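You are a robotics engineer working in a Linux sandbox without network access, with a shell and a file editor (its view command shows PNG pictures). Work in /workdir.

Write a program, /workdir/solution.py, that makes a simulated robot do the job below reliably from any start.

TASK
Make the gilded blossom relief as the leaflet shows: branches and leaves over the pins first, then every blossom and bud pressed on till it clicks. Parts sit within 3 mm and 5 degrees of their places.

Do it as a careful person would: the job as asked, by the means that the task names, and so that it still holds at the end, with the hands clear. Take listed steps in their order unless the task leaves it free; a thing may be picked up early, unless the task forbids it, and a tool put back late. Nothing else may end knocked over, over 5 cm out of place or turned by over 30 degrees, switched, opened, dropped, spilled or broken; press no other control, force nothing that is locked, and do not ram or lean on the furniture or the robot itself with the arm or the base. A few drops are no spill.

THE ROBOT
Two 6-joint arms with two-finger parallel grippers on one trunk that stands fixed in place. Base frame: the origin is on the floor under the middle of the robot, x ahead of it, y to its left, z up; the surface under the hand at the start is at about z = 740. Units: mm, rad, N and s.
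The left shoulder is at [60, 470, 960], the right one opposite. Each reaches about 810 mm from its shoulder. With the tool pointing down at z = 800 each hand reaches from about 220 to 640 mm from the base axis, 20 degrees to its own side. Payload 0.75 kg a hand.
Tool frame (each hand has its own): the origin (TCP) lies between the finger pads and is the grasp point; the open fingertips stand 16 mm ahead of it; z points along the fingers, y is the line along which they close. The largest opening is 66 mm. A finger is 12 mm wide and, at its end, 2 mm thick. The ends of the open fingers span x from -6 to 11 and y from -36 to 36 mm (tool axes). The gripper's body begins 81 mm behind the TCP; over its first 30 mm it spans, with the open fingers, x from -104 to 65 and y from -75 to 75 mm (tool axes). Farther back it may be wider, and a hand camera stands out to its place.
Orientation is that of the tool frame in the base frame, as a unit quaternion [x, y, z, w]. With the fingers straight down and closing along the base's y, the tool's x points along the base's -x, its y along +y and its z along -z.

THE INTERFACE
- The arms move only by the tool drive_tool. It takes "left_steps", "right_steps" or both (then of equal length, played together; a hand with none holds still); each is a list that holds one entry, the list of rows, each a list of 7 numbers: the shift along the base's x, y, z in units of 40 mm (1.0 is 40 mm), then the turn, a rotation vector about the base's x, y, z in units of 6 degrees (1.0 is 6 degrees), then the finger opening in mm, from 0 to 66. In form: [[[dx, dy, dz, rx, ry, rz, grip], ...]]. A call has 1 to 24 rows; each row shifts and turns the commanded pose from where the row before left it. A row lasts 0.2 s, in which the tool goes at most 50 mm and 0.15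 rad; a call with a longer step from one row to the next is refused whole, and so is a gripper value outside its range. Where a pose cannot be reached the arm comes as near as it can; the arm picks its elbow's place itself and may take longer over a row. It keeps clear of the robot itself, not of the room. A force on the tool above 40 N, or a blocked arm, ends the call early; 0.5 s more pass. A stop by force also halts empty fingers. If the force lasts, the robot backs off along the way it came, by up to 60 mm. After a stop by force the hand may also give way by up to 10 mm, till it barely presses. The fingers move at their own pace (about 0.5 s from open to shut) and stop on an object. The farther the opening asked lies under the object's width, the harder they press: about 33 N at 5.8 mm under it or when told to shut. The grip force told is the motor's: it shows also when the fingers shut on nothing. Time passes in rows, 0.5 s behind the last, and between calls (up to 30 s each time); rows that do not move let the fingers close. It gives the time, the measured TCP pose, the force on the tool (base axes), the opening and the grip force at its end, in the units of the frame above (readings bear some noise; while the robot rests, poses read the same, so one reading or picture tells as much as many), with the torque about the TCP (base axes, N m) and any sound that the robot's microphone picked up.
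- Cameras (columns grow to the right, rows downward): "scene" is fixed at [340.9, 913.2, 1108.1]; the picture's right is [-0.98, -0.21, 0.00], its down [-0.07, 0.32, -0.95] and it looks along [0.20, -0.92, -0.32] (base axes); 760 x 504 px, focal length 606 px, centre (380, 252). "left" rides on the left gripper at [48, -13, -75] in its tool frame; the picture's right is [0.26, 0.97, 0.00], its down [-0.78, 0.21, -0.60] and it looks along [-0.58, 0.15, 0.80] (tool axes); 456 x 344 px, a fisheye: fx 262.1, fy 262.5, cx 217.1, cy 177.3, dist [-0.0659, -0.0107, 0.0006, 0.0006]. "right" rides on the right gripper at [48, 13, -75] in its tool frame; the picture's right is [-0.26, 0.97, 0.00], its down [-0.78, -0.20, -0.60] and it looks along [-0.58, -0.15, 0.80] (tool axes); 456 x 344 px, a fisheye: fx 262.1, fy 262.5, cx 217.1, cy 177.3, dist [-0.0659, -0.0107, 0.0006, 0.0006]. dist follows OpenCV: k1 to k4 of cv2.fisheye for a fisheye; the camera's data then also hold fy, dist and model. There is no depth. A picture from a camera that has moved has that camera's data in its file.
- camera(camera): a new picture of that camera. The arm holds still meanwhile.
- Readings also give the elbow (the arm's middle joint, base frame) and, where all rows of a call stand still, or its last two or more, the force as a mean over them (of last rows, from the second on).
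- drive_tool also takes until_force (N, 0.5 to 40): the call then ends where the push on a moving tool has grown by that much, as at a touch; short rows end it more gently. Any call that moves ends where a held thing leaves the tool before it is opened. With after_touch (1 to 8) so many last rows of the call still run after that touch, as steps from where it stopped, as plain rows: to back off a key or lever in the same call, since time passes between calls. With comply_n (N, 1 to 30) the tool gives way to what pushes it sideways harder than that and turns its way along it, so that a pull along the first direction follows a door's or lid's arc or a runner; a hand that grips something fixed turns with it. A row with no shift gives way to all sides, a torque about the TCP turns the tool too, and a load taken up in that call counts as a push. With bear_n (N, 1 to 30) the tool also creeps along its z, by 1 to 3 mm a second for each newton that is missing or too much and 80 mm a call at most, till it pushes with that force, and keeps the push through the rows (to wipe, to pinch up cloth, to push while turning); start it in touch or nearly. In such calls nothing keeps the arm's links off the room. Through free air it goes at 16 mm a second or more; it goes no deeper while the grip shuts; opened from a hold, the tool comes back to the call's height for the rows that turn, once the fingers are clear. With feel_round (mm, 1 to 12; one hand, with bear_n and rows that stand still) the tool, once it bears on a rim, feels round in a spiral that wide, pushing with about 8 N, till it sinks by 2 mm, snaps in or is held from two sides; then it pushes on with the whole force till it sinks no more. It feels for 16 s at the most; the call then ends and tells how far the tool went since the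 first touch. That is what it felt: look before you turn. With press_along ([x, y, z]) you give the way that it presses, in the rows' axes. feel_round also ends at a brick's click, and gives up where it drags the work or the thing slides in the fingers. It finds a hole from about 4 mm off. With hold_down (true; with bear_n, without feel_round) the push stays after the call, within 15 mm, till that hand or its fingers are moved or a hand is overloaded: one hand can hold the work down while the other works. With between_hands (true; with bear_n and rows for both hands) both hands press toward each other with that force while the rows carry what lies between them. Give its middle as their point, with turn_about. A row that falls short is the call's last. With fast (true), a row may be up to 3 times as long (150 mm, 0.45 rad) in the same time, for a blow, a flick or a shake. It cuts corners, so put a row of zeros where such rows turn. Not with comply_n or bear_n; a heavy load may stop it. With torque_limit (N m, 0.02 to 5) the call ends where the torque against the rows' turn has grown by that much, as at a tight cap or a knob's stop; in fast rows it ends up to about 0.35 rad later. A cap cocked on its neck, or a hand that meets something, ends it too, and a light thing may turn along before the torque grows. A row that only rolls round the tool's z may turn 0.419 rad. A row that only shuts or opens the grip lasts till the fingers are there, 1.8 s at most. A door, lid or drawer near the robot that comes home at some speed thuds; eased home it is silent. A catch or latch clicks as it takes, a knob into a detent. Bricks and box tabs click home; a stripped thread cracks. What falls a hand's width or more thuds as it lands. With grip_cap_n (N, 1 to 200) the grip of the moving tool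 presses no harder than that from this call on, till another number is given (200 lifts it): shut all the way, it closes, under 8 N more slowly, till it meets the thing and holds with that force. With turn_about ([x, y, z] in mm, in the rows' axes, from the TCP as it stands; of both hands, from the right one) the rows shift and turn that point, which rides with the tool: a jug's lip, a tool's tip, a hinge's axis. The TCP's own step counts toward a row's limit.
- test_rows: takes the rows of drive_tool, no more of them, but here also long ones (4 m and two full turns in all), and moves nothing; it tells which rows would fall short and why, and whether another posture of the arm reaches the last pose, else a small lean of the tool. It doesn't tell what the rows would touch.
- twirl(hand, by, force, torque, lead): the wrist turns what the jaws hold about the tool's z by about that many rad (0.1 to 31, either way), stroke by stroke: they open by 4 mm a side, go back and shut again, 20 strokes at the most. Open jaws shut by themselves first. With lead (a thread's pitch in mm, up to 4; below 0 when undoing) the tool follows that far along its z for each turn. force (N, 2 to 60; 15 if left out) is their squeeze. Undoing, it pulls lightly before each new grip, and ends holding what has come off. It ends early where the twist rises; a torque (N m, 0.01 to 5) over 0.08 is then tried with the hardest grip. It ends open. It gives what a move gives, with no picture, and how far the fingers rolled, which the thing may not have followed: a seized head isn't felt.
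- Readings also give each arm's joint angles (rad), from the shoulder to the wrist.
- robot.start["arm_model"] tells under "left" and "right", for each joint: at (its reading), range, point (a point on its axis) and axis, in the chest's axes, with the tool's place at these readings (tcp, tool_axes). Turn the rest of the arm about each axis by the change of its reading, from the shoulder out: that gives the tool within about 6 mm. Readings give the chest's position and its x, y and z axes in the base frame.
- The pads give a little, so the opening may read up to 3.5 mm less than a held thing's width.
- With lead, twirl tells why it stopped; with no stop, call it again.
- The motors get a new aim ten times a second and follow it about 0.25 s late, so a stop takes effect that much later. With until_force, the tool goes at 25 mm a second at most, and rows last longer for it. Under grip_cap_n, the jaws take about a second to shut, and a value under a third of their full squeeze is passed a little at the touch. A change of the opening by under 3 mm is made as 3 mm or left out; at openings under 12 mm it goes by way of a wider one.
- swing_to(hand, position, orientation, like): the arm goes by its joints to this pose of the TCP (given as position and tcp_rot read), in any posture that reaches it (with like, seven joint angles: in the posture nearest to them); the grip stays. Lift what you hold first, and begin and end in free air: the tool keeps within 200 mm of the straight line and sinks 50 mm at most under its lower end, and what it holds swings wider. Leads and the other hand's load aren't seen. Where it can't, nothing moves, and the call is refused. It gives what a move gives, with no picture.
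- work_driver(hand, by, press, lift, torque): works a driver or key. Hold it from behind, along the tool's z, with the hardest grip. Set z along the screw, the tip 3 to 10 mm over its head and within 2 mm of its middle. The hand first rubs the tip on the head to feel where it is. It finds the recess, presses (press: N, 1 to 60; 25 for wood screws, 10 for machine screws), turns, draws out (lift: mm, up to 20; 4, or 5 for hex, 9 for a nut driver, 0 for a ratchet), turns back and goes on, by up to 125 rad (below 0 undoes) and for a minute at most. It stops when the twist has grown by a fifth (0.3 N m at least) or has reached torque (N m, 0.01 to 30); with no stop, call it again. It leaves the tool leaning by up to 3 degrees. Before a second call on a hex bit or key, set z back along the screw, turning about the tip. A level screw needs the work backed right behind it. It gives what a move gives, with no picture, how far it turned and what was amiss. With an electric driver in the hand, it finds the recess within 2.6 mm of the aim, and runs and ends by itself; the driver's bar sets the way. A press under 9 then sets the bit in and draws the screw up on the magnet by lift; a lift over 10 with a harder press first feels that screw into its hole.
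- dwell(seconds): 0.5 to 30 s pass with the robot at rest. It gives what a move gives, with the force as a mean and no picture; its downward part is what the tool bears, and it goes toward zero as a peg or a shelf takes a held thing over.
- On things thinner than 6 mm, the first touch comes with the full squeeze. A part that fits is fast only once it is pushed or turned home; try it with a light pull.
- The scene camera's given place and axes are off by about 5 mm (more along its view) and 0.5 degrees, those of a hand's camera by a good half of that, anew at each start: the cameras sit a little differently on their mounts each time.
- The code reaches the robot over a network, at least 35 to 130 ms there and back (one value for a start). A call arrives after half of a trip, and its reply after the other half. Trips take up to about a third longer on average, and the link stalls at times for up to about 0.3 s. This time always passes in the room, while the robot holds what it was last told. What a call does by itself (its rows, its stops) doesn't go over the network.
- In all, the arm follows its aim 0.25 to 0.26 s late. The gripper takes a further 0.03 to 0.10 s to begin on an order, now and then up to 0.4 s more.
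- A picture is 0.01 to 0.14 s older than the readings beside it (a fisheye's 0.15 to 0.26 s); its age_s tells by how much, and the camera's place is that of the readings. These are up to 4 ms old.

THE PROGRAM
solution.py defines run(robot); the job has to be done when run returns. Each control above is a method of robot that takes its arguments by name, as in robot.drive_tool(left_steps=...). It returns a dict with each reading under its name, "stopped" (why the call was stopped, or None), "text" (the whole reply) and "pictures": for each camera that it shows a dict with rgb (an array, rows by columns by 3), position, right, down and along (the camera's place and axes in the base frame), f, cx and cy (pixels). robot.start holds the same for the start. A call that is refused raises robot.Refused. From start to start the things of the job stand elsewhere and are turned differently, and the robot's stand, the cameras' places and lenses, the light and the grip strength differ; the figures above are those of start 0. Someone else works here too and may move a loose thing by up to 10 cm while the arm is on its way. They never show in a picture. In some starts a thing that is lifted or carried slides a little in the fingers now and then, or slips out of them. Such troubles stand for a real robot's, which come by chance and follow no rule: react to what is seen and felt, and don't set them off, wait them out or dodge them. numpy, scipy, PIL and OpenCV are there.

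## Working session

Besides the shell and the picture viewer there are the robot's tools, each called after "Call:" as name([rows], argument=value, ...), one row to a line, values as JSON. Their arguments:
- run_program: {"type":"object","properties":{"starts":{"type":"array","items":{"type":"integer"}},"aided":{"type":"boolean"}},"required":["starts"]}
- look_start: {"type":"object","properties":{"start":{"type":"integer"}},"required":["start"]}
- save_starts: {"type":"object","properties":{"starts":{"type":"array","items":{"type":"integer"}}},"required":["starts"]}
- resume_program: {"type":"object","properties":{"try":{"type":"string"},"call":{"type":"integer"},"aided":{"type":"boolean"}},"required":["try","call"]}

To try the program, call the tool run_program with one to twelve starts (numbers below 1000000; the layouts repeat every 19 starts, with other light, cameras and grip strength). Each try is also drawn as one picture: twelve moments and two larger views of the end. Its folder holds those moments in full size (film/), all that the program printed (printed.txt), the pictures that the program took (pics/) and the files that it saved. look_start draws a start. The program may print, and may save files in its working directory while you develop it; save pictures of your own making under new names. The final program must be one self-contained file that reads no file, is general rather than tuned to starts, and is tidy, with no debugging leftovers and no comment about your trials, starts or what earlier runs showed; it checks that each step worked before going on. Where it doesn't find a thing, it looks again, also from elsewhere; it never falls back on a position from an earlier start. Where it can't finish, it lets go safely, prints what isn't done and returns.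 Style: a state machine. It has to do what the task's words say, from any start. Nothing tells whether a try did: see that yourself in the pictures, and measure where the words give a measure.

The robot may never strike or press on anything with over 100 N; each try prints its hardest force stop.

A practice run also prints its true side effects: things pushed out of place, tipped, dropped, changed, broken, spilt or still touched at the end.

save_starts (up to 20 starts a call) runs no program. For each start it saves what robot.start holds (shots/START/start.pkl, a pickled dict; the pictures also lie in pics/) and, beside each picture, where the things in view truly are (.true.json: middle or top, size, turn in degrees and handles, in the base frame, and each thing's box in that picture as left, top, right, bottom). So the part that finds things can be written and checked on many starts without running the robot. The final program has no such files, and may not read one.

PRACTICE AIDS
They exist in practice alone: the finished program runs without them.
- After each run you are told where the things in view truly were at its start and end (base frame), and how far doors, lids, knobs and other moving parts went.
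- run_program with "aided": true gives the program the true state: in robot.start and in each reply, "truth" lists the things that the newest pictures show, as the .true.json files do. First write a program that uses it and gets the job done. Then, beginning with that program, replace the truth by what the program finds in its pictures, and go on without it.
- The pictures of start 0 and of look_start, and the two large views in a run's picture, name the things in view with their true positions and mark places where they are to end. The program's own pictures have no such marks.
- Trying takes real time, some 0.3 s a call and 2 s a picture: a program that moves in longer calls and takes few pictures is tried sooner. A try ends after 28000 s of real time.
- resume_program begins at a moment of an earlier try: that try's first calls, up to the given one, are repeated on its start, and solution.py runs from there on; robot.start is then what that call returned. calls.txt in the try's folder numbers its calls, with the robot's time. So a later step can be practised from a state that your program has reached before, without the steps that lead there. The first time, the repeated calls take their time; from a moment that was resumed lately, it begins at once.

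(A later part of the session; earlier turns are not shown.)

```bash
cd /workdir/dev; wc -l src/*; cat src/a_geometry.py src/b_shapes.py
```

```text
   96 src/a_geometry.py
  219 src/b_shapes.py
  195 src/c_vision.py
  176 src/d_arm.py
  302 src/e_scene.py
  264 src/f_plan.py
  532 src/g_job.py
 1784 total
from functools import cache, cached_property
from itertools import islice, product

import cv2
import numpy as np
from scipy.linalg import block_diag
from scipy.optimize import linear_sum_assignment
from scipy.spatial.transform import Rotation

UP = np.array([0., 0., 1.])
DEG = np.pi / 180


# ---------------------------------------------------------------- geometry

def rx(a):
    return np.array([[1, 0, 0], [0, np.cos(a), -np.sin(a)], [0, np.sin(a), np.cos(a)]])


def ry(a):
    return np.array([[np.cos(a), 0, np.sin(a)], [0, 1, 0], [-np.sin(a), 0, np.cos(a)]])


def rz(a):
    return np.array([[np.cos(a), -np.sin(a), 0], [np.sin(a), np.cos(a), 0], [0, 0, 1]])


def expm(vector):
    return cv2.Rodrigues(np.asarray(vector, float))[0]


def logm(matrix):
    return Rotation.from_matrix(matrix).as_rotvec()


def frame(rotation=np.eye(3), position=(0, 0, 0)):
    pose = np.eye(4)
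    pose[:3, :3], pose[:3, 3] = rotation, position
    return pose


def shift(*position):
    return frame(position=np.ravel(position))


def flat(x, y, z, yaw):
    return frame(rz(yaw), (x, y, z))


def inv(pose):
    return frame(pose[:3, :3].T, -pose[:3, :3].T @ pose[:3, 3])


def apply(pose, points):
    return np.asarray(points) @ pose[:3, :3].T + pose[:3, 3]


def twist(six):
    """The pose for a rotation vector followed by a shift."""
    return frame(expm(six[:3]), six[3:])


def untwist(pose):
    return np.r_[logm(pose[:3, :3]), pose[:3, 3]]


def yaw_of(pose):
    return np.arctan2(pose[1, 0] - pose[0, 1], pose[0, 0] + pose[1, 1])


def lean_of(pose):
    return np.arccos(np.clip(pose[2, 2], -1, 1))


def wrap(angle, period=2 * np.pi):
    return (angle + period / 2) % period - period / 2


def norm(vector):
    return np.linalg.norm(vector, axis=-1)


def apart(a, b):
    """The level distance between two poses."""
    return norm(a[:2, 3] - b[:2, 3])


def spread(*sigmas):
    return np.diag(np.square(np.hstack(sigmas)))


def pointing(heading, tilt):
    """A tool that points down, leans out towards the heading and closes across it."""
    return rz(heading) @ ry(np.pi - tilt)


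# ---------------------------------------------------------------- what the things look like

COLOURS = {'table': (160, 150, 135), 'gold': (195, 140, 45), 'pin': (38, 27, 17), 'wood': (80, 52, 36),
           'pink': (215, 112, 118), 'ruby': (135, 42, 48), 'white': (240, 220, 190), 'amber': (205, 145, 42),
           'green': (120, 160, 75), 'red': (160, 38, 30), 'finger': (35, 30, 25)}
MATERIAL = {name: number for number, name in enumerate(COLOURS)}
CIRCLE = np.stack([np.cos(np.arange(32) * np.pi / 16), np.sin(np.arange(32) * np.pi / 16)], 1)


class Hull:
    """A convex solid given by its corners. Among others it is drawn as if it lay `lift` mm higher."""

    def __init__(self, colour, corners, lift=0):
        self.colour, self.corners = colour, np.asarray(corners, float)
        self.middle = self.corners.mean(0)
        self.radius = norm(self.corners - self.middle).max()
        self.key = self.middle + lift * UP

    def placed(self, pose):
        solid = Hull(self.colour, apply(pose, self.corners))
        solid.key = apply(pose, self.key)
        return solid

    def rim(self, eye):
        rays = self.corners - eye
        rays /= norm(rays)[:, None]
        axis = rays.mean(0) / norm(rays.mean(0))
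        if (rays @ axis).min() < .05:
            axis = -UP
        side = np.cross(axis, [.6, .8, .013])
        seen = np.stack([rays @ side, rays @ np.cross(axis, side)], 1) / np.maximum(rays @ axis, 1e-3)[:, None]
        return self.corners[cv2.convexHull(seen.astype(np.float32) * 1000, returnPoints=False)[:, 0]]


class Ellipsoid:
    def __init__(self, colour, middle, axes, lift=0):
        self.colour, self.middle, self.axes = colour, np.asarray(middle, float), np.asarray(axes, float)
        self.radius = norm(self.axes.T).max()
        self.key = self.middle + lift * UP

    def placed(self, pose):
        solid = Ellipsoid(self.colour, apply(pose, self.middle), pose[:3, :3] @ self.axes)
        solid.key = apply(pose, self.key)
        return solid

    def rim(self, eye):
        c = np.linalg.solve(self.axes, eye - self.middle)
        a = np.cross(c, [.6, .8, .013])
        b = np.cross(c, a)
        circle = CIRCLE @ np.array([a / norm(a), b / norm(b)]) * np.sqrt(max(1 - 1 / (c @ c), 1e-6))
        return (c / (c @ c) + circle) @ self.axes.T + self.middle


def moved(solids, pose):
    return [solid.placed(pose) for solid in solids]


def lathe(colour, x, y, profile, lift=0):
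    """A round solid from pairs of radius and height."""
    return Hull(colour, [(x + r * c, y + r * s, z) for r, z in profile for c, s in CIRCLE], lift)


def hole(x, y, radius, height, lift):
    return lathe('pin', x, y, [(radius, height), (radius, height + .02)], lift)


def ring(colour, x, y, radius):
    return [lathe(colour, x, y, [(radius, 0), (radius, 9)]), hole(x, y, 4.2, 9, 18), hole(x, y, 4.2, 0, -18)]


def petals(colour, count, out, height, rise, sizes):
    turns = [rz(2 * np.pi * k / count) for k in range(count)]
    return [Ellipsoid(colour, turn @ [out, 0, height], turn @ ry(-rise) @ np.diag(sizes)) for turn in turns]


FINGER_TIP = np.array([(x, y, 16.9) for x in (-1.1, 8.9) for y in (-.1, 1.85)])
FINGER_WAIST = np.array([(x, y, -35) for x in (-19.8, 19.2) for y in (5.05, 24.5)])
FINGER_ROOT = np.array([(x, y, z) for x in (-21, 21)
                        for y, z in ((4.6, -30), (23, -30), (33, -35), (37, -44), (37, -64), (7, -64))])


def finger_solids(opening):
    """Both fingers' wedges, then their roots, in the tool's axes."""
    return [Hull('finger', (corners + [0, opening / 2, 0]) * [1, side, 1])
            for corners in (np.vstack([FINGER_TIP, FINGER_WAIST]), FINGER_ROOT) for side in (1, -1)]


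class Kind:
    """A sort of thing. Its origin is on its underside; `discs` (x, y, radius, top) cover it."""

    def __init__(self, name, colour, solids, folds, level, discs, holes=((0, 0),)):
        self.name, self.colour, self.solids, self.level, self.upright = name, colour, solids, level, self
        self.period, self.attitude = 2 * np.pi / folds, np.eye(4)
        self.turns = [frame(rz(yaw)) for yaw in np.linspace(0, 2 * np.pi, min(folds, 24), False)]
        self.discs, self.holes = np.array(discs, float), np.array(holes, float)
        self.skin = np.vstack([solid.rim(solid.middle + eye) for solid in solids for eye in np.eye(3) * 1e4])
        self.radius = norm(self.skin[:, :2]).max()
        self.cell = 5. if self.radius > 150 else 2. if self.radius > 40 else 1.25
        self.yaws = np.linspace(0, self.period, int(np.ceil(self.period * self.radius / self.cell / 2.5)), False)

    @cached_property
    def plans(self):
        return self.stencils(1e4 * UP)

    def stencils(self, eye):
        """For each yaw, weights on a level grid as seen from the eye: positive on the kind's colour, negative round it."""
        half, stencils = int(1.1 * self.radius / self.cell) + 7, []
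        for yaw in self.yaws:
            inside = np.zeros((2 * half + 1,) * 2, np.uint8)
            for solid in self.solids:
                if solid.colour == self.colour:
                    rays = solid.rim(eye @ rz(yaw)) @ rz(yaw).T - eye
                    rim = (eye + rays * (self.level - eye[2]) / rays[:, 2:])[:, :2] / self.cell + half
                    cv2.fillPoly(inside, [np.round((rim - (rim - rim.mean(0)) * .04) * 16).astype(np.int32)], 1, shift=4)
            halo = cv2.dilate(inside, cv2.getStructuringElement(cv2.MORPH_ELLIPSE, (9, 9))) - inside
            stencils.append((inside / inside.sum() - halo / halo.sum()).astype(np.float32))
        return stencils


class Tumbled(Kind):
    """A kind as it lies after a fall; `attitude` is the upright kind's pose in its axes."""

    def __init__(self, upright, rotation):
        heights = upright.skin @ rotation[2]
        attitude = frame(rotation, (*-rotation[:2, 2] * upright.level, -heights.min()))
        middles = apply(attitude, upright.discs[:, [0, 1, 3]] * (1, 1, .5))
        radii = np.hypot(upright.discs[:, 2], upright.discs[:, 3] / 2)
        discs = np.c_[middles[:, :2], radii, np.minimum(middles[:, 2] + radii, np.ptp(heights))]
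        super().__init__('tumbled ' + upright.name, upright.colour, moved(upright.solids, attitude), 1,
                         np.ptp(heights) / 2, discs)
        self.upright, self.attitude = upright, attitude


def blossom(name, colour, heart, out, length, width):
    solids = petals(colour, 5, out, 10.9, .22, (length, width, 1.5))
    solids += [Ellipsoid(heart, (0, 0, 11.7), np.diag([4.53, 4.53, 3.2]), 14),
               lathe('pin', 0, 0, [(7.3, 0), (7.3, 8)], -14)]
    return Kind(name, colour, solids, 5, 11, [(0, 0, out + length, 14.5)])


def branch(name, holes, *limbs):
    """Limbs are chains of (u, v, width, height) in the panel's axes; the origin lies between the holes."""
    middle = np.mean(holes, 0)
    holes = holes - middle
    section = [(-1, 0), (1, 0)] + [(np.cos(a), .5 + .5 * np.sin(a)) for a in np.linspace(0, np.pi, 11)]
    solids, discs, spans = [], [(x, y, 9, 9) for x, y in holes], []
    for limb in limbs:
        knots = np.array(limb, float) - [*middle, 0, 0]
        for a, b in zip(knots, knots[1:]):
            length = norm((b - a)[:2])
            step = (b - a) / length
            a, b = [end + sign * 6 * step * (norm(holes - end[:2]).min() < 1) for end, sign in ((a, 1), (b, -1))]
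            across = np.array([-step[1], step[0]])
            solids.append(Hull('wood', [(*(k[:2] + across * s * k[2] / 2), z * k[3])
                                        for k in (a, b) for s, z in section]))
            discs += [(x, y, w / 2 + .5, h) for x, y, w, h in np.linspace(a, b, int(length / 5) + 1)]
            spans.append((a, b))
    for x, y in holes:
        solids += ring('wood', x, y, 8.9)
    kind = Kind(name, 'wood', solids, 1, 5, discs, holes)
    kind.spans, kind.middle = spans, middle
    return kind


WHITE = blossom('white blossom', 'white', 'amber', 10.36, 7.58, 6.87)
PINK = blossom('pink blossom', 'pink', 'ruby', 9.25, 6.05, 5.78)
BUD = Kind('bud', 'red', [lathe('red', 0, 0, [(7.48, 0), (7.48, 11)]), hole(0, 0, 2.8, 0, -20),
                          Ellipsoid('red', (0, 0, 10), np.diag([7.95, 7.95, 8.6]))], 360, 10, [(0, 0, 8, 19)])
LEAF = Kind('leaf rosette', 'green', petals('green', 6, 12.41, 5, .138, (6.92, 4.72, 2.94)) + ring('green', 0, 0, 8),
            6, 5, [(0, 0, 19.3, 9)])
BRANCHES = [
    branch('thick branch', [(-105, -70), (-45, -35)],
           [(-141.8, -99.9, 15.4, 9.3), (-105, -70, 14.6, 9.1), (-73.1, -57.9, 14.1, 9.4), (-45, -35, 13.3, 9.4),
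            (-18.2, -19.9, 13, 9)]),
    branch('long branch', [(20, 8), (75, 50)],
           [(-6.3, -12.2, 12.9, 8.9), (20, 8, 12.1, 8.8), (44.6, 34.2, 11, 9.2), (75, 50, 10.5, 8.6),
            (105.8, 64.2, 9.2, 9), (133.2, 92.4, 8.1, 8.8)],
           [(44.6, 33.6, 7.8, 6.2), (42.1, 56, 5.9, 6.2), (34.3, 75.5, 4.2, 6.2)],
           [(108, 63.7, 7.5, 6.2), (135.9, 56.2, 4.5, 6.2)]),
    branch('forked branch', [(-88, -5), (-75, 55)],
           [(-77.9, -44.1, 12.6, 8.9), (-88, -5, 11.8, 8.6), (-87.8, 26.1, 10.3, 9.2), (-75, 55, 9.4, 8.9),
            (-62, 96.2, 8.1, 9)],
           [(-86.9, 26.1, 7.3, 6.2), (-60, 30.2, 6, 6.2), (-40, 45.8, 4.3, 6.2)],
           [(-88.7, 26, 7.4, 6.2), (-102.1, 26.1, 5.9, 6.2), (-116.1, 32.1, 4, 6.2)]),
    branch('bent branch', [(25, -55), (90, -50)],
           [(-14.3, -35.8, 12.9, 8.7), (25, -55, 12, 8.6), (58.2, -46.9, 10.8, 9.1), (90, -50, 9.5, 8.6),
            (136.1, -29.8, 8.7, 8.7)],
           [(58.8, -45.4, 7.5, 6.2), (72.1, -20.9, 4.3, 6.2)])]
CLICKING = [BUD, PINK, WHITE]
KINDS = BRANCHES + [LEAF] + CLICKING


@cache
def attitudes(kind):
    """A kind turned over in steps, a branch about its length."""
    if kind in BRANCHES:
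        length = np.r_[kind.spans[0][0][:2] / norm(kind.spans[0][0][:2]), 0]
        turns = [expm(length * angle) for angle in np.arange(1, 8) * np.pi / 4]
    else:
        spins = [0] if kind is BUD else [0, kind.period / 2]
        turns = [ry(lean * DEG) @ rz(spin) for lean in (30, 60, 90, 120, 150) for spin in spins] + [ry(np.pi)]
    return [kind] + [Tumbled(kind, turn) for turn in turns]


# The leaflet's design, in the panel's axes: u along its long side, v up the picture.
LEAF_PINS = [(-20, 60), (85, 0), (-40, -87)]
PINK_PINS = [(-125, 36), (-88, -5), (20, 8), (30, 85), (90, -50)]
WHITE_PINS = [(-105, -70), (-75, 55), (-45, -35), (25, -55), (75, 50)]
PINS = np.array(LEAF_PINS + PINK_PINS + WHITE_PINS, float)
HALF_PANEL = np.array([149.3, 109.1])
FACE, SHOULDER, PIN_TOP = 20., 29., 36.2
PIN_TIP = [(2.44, 28.5)] + [(2.44 * np.cos(a), 32.7 + 3.3 * np.sin(a)) for a in np.linspace(0, 1.45, 5)]
PANEL = Kind('panel', 'gold',
             [Hull('gold', [(*(HALF_PANEL * (u, v)), z) for u in (-1, 1) for v in (-1, 1) for z in (0, FACE)], -1e6)]
             + [lathe('pin', u, v, [(3.65, FACE), (3.65, 28.5)], -4) for u, v in PINS]
             + [lathe('pin', u, v, PIN_TIP) for u, v in PINS],
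             2, FACE, [(0, 0, norm(HALF_PANEL), 0)] + [(u, v, 3.7, PIN_TOP) for u, v in PINS])
```

```bash
cd /workdir/dev; cat src/c_vision.py
```

```text
# ---------------------------------------------------------------- pictures

def shades(rgb):
    """Brightness and two colour differences, all logarithmic."""
    log = np.log(np.asarray(rgb, np.float32) + 12)
    return np.stack([.2 * log.sum(-1), log[..., 0] - log[..., 1], .7 * (log[..., 1] - log[..., 2])], -1)


SHADES = shades(list(COLOURS.values()))


def sample(image, pixels):
    return cv2.remap(image, pixels.astype(np.float32), None, cv2.INTER_LINEAR, borderMode=cv2.BORDER_REPLICATE)


class Match:
    """A model laid on a picture: its pose in the camera's axes, how sure that is, and how well the edges agree."""

    def __init__(self, pose, covariance, agreeing=0, visible=0):
        self.pose, self.covariance, self.agreeing, self.visible = pose, covariance, agreeing, visible
        self.score = agreeing / (visible + 4)
        self.merit = agreeing * self.score


class Picture:
    """A picture of a hand's fisheye camera. Bodies are pairs of solids and a pose in the camera's axes."""

    def __init__(self, data):
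        self.rgb = np.asarray(data['rgb'])
        self.size = np.array(self.rgb.shape[1::-1])
        u, _, vt = np.linalg.svd(np.array([data['right'], data['down'], data['along']], float).T)
        self.told = frame(u @ vt, data['position'])
        self.focal = np.array([data['f'], data['fy']])
        self.centre = np.array([data['cx'], data['cy']])
        self.lens = np.r_[data['dist'][::-1], 1]
        self.shades = shades(self.rgb)
        self.light = (self.rgb.astype(np.float32) / 255) ** 2.2 * 255
        self.hidden = np.zeros(self.size[::-1] * 2, bool)

    def project(self, points):
        off = np.maximum(np.hypot(points[..., 0], points[..., 1]), 1e-9)
        angle = np.minimum(np.arctan2(off, points[..., 2]), 1.6)
        return points[..., :2] * (angle * np.polyval(self.lens, angle ** 2) / off)[..., None] * self.focal + self.centre

    def shows(self, pixels):
        inside = ((pixels > 4) & (pixels < self.size - 5)).all(-1) & (norm(pixels - self.size / 2) < 236)
        return inside & ~self.lookup(self.hidden, pixels)

    def lookup(self, fine, pixels):
        """Reads an image of twice the picture's resolution."""
        at = np.clip(np.round(pixels * 2 + .5).astype(int), 0, self.size * 2 - 1)
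        return fine[at[..., 1], at[..., 0]]

    def outlines(self, bodies, own=False):
        """For each solid in front of the camera: its distance, `own`, its material, its rim and the rim's pixels."""
        found = []
        for solids, pose in bodies:
            eye = inv(pose)[:3, 3]
            for solid in solids:
                middle = apply(pose, solid.middle)
                if middle[2] + solid.radius < .5 * norm(middle):
                    continue
                rim = solid.rim(eye)
                rim = np.vstack([rim, rim[:1]])
                rays = (rim - eye) / norm(rim - eye)[:, None]
                way = np.r_[0, np.cumsum(norm(np.diff(rays, axis=0)) + 1e-9)] * self.focal[0]
                steps = np.linspace(0, way[-1], max(12, int(way[-1] / (5 if solid.radius > 100 else 1.6))), False)
                rim = np.stack([np.interp(steps, way, column) for column in rim.T], 1)
                found.append((norm(solid.key - eye), own, MATERIAL[solid.colour], rim,
                              self.project(apply(pose, rim))))
        return found

    def paint(self, outlines):
        """An image of the outlines' numbers, from 1 on."""
        numbers = np.zeros(self.hidden.shape, np.uint16)
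        for number, outline in enumerate(outlines):
            cv2.fillPoly(numbers, [np.round((outline[4] * 2 + .5) * 16).astype(np.int32)], number + 1, shift=4)
        return numbers

    def hide(self, body, margin):
        disc = cv2.getStructuringElement(cv2.MORPH_ELLIPSE, (4 * margin + 1,) * 2)
        self.hidden |= cv2.dilate(self.paint(self.outlines([body])), disc) > 0

    def edges(self, body, others):
        """A body's visible edge points among other outlines, their pixels and normals, and both sides' materials."""
        found = sorted(self.outlines([body], True) + others, key=lambda outline: -outline[0])
        numbers = self.paint(found)
        materials = np.array([MATERIAL['table']] + [outline[2] for outline in found])
        parts = [(np.zeros((0, 3)), np.zeros((0, 2)), np.zeros((0, 2)), np.zeros(0, int))]
        for number, (_, own, _, rim, pixels) in enumerate(found):
            if own:
                normals = (np.roll(pixels, -1, 0) - np.roll(pixels, 1, 0))[:, ::-1] * (1, -1)
                normals *= np.sign((normals * (pixels - pixels.mean(0))).sum()) / (norm(normals)[:, None] + 1e-9)
                parts.append((rim, pixels, normals, np.full(len(rim), number + 1)))
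        points, pixels, normals, own = map(np.concatenate, zip(*parts))
        deep, within, beyond, far = (self.lookup(numbers, pixels + off * normals) for off in (-2.2, -1, 1.2, 2.6))
        inner, outer = materials[own], materials[beyond]
        keep = ((materials[deep] == inner) & (materials[within] == inner) & (beyond < own) & (outer != inner)
                & (materials[far] == outer) & self.shows(pixels)
                & ((inner != MATERIAL['finger']) | (points[:, 2] > -22)))
        return points[keep], pixels[keep], normals[keep], inner[keep], outer[keep]

    def seek(self, pixels, normals, inner, outer, reach, shaded=False):
        """How far along its normal each edge really lies, and whether it was found.

        In the fingers' shade the materials don't tell an edge's contrast, so it is measured."""
        steps = np.arange(-reach - 3, reach + 3.01, .5)
        lines = pixels[:, None] + steps[None, :, None] * normals[:, None]
        seen = sample(self.shades, lines)
        contrast = seen[:, :4].mean(1) - seen[:, -4:].mean(1) if shaded else SHADES[inner] - SHADES[outer]
        contrast /= np.maximum((contrast ** 2).sum(1), .05)[:, None]
        level = np.einsum('ijk,ik->ij', seen, contrast)
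        count, rows = len(steps) - 12, np.arange(len(pixels))
        fall = sum(level[:, 6 - k:6 - k + count] - level[:, 6 + k:6 + k + count] for k in (1, 2, 3, 4)) / 3.2
        best = (np.minimum(fall, .8 + .2 * fall) * np.exp(-.5 * (steps[6:-6] / (1.1 * reach)) ** 2)).argmax(1)
        light = sample(self.light, lines)[rows[:, None], best[:, None] + np.arange(13)]
        outside = light[:, 10:12].mean(1)
        change = light[:, 1:3].mean(1) - outside
        # Leaving out the background's own colour keeps its shadows from shifting the edge.
        alike = outside * ((change * outside).sum(1) / ((outside ** 2).sum(1) + 1e-6))[:, None]
        axis = change if shaded else change - .9 * alike
        share = np.einsum('ijk,ik->ij', light, axis / ((change * axis).sum(1) + 1e-4)[:, None])
        slope = np.maximum(-np.diff(share), 0)[:, 1:-1] ** 2
        off = steps[6 + best] + slope @ (np.arange(10) - 4.5) * .5 / (slope.sum(1) + 1e-6)
        return off, (fall[rows, best] > .3) & (best > 0) & (best < count - 1)

    def match(self, solids, guess, covariance, others=(), widest=6, shaded=False):
        """Moves a model from the guessed pose, within the given doubt, till its edges lie on the picture's.

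        A seventh unknown is how far blur has moved all the edges outward."""
        prior, x, others = np.linalg.inv(block_diag(covariance, .15 ** 2)), np.zeros(7), self.outlines(others)
        for reach in [reach for reach in (24, 16, 10, 6, 4, 2, 2) if reach <= widest]:
            points, pixels, normals, inner, outer = self.edges((solids, guess @ twist(x[:6])), others)
            if len(points) < 8:
                return Match(guess, covariance)
            off, found = self.seek(pixels, normals, inner, outer, reach, shaded)
            aims = (pixels * normals).sum(1) + off

            def miss(seven):
                return (self.project(apply(guess @ twist(seven[:6]), points)) * normals).sum(1) + seven[6] - aims

            for _ in range(3):
                misses = miss(x)
                slopes = np.stack([miss(x + step) - misses for step in np.eye(7) * 1e-4], 1) / 1e-4
                weights = found / (1 + (misses / (.4 * reach)) ** 2) ** 2 / (.3 * reach) ** 2
                information = slopes.T @ (slopes * weights[:, None]) + prior
                x = x - np.linalg.solve(information, slopes.T @ (weights * misses) + prior @ x)
        agreeing = (found & (abs(miss(x)) < 1)).sum()
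        return Match(guess @ twist(x[:6]), np.linalg.inv(information)[:6, :6], agreeing, len(points))

    def candidates(self, kind, camera, floor, middle, half, count, aslant=False):
        """Scores and rough poses for a kind on a level floor, from its colour in a square of the floor.

        Aslant, the kind's height is allowed for, and one spot may give several yaws."""
        ticks = np.arange(-half - kind.radius, half + kind.radius, kind.cell)
        grid = np.stack([*np.meshgrid(ticks + middle[0], ticks + middle[1]),
                         np.full((len(ticks),) * 2, floor + kind.level)], -1)
        pixels = self.project(apply(inv(camera), grid))
        seen = self.shows(pixels)
        if seen.sum() < 50:
            return []
        view = sample(self.shades, pixels)
        bright = np.where(seen, view[..., 0], np.median(view[seen][:, 0]))
        ground = cv2.medianBlur((bright * 70).astype(np.uint8), int(32 / kind.cell) * 2 + 1) / np.float32(70)
        share = colour_share(kind.colour, bright - ground, view[..., 1], view[..., 2] / .7)
        stencils = kind.stencils(camera[:3, 3] - (*middle[:2], floor)) if aslant else kind.plans
        share = np.pad(np.where(seen, share, .4).astype(np.float32), len(stencils[0]) // 2, 'edge')
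        scores = np.array([cv2.matchTemplate(share, stencil, cv2.TM_CCORR) for stencil in stencils])
        found = []
        while len(found) < count and scores.max() > .2:
            turn, row, column = np.unravel_index(scores.argmax(), scores.shape)
            found.append((scores.max(), flat(*grid[row, column, :2], floor, kind.yaws[turn])))
            for alike in np.flatnonzero(abs(wrap(kind.yaws - kind.yaws[turn])) < (.7 if aslant else 4)):
                scores[alike][norm(grid - grid[row, column]) < 25] = 0
        return found


def colour_share(colour, bright, red, yellow):
    """0 to 1: how well a pixel suits a colour, from its brightness over the ground and its two tints."""
    def over(value, limit, width=.1):
        return np.clip((value - limit) / width + .5, 0, 1)

    if colour == 'gold':
        return over(yellow, .6, .2) * over(red, .05) * over(bright, -.5)
    if colour == 'green':
        return over(-red, .07)
    if colour == 'red':
        return over(red, .8, .2)
    if colour == 'pink':
        return over(red, .3) * over(-yellow, -.15) * over(-red, -1., .2)
    if colour == 'white':
        return over(bright, .08, .08) * over(-red, -.27) * over(red, -.08) * over(-yellow, -.55, .2)
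    return over(-bright, .22, .16) * over(red, .14) * over(-red, -.7) * over(-yellow, -.65, .2) * over(yellow, .02)
```

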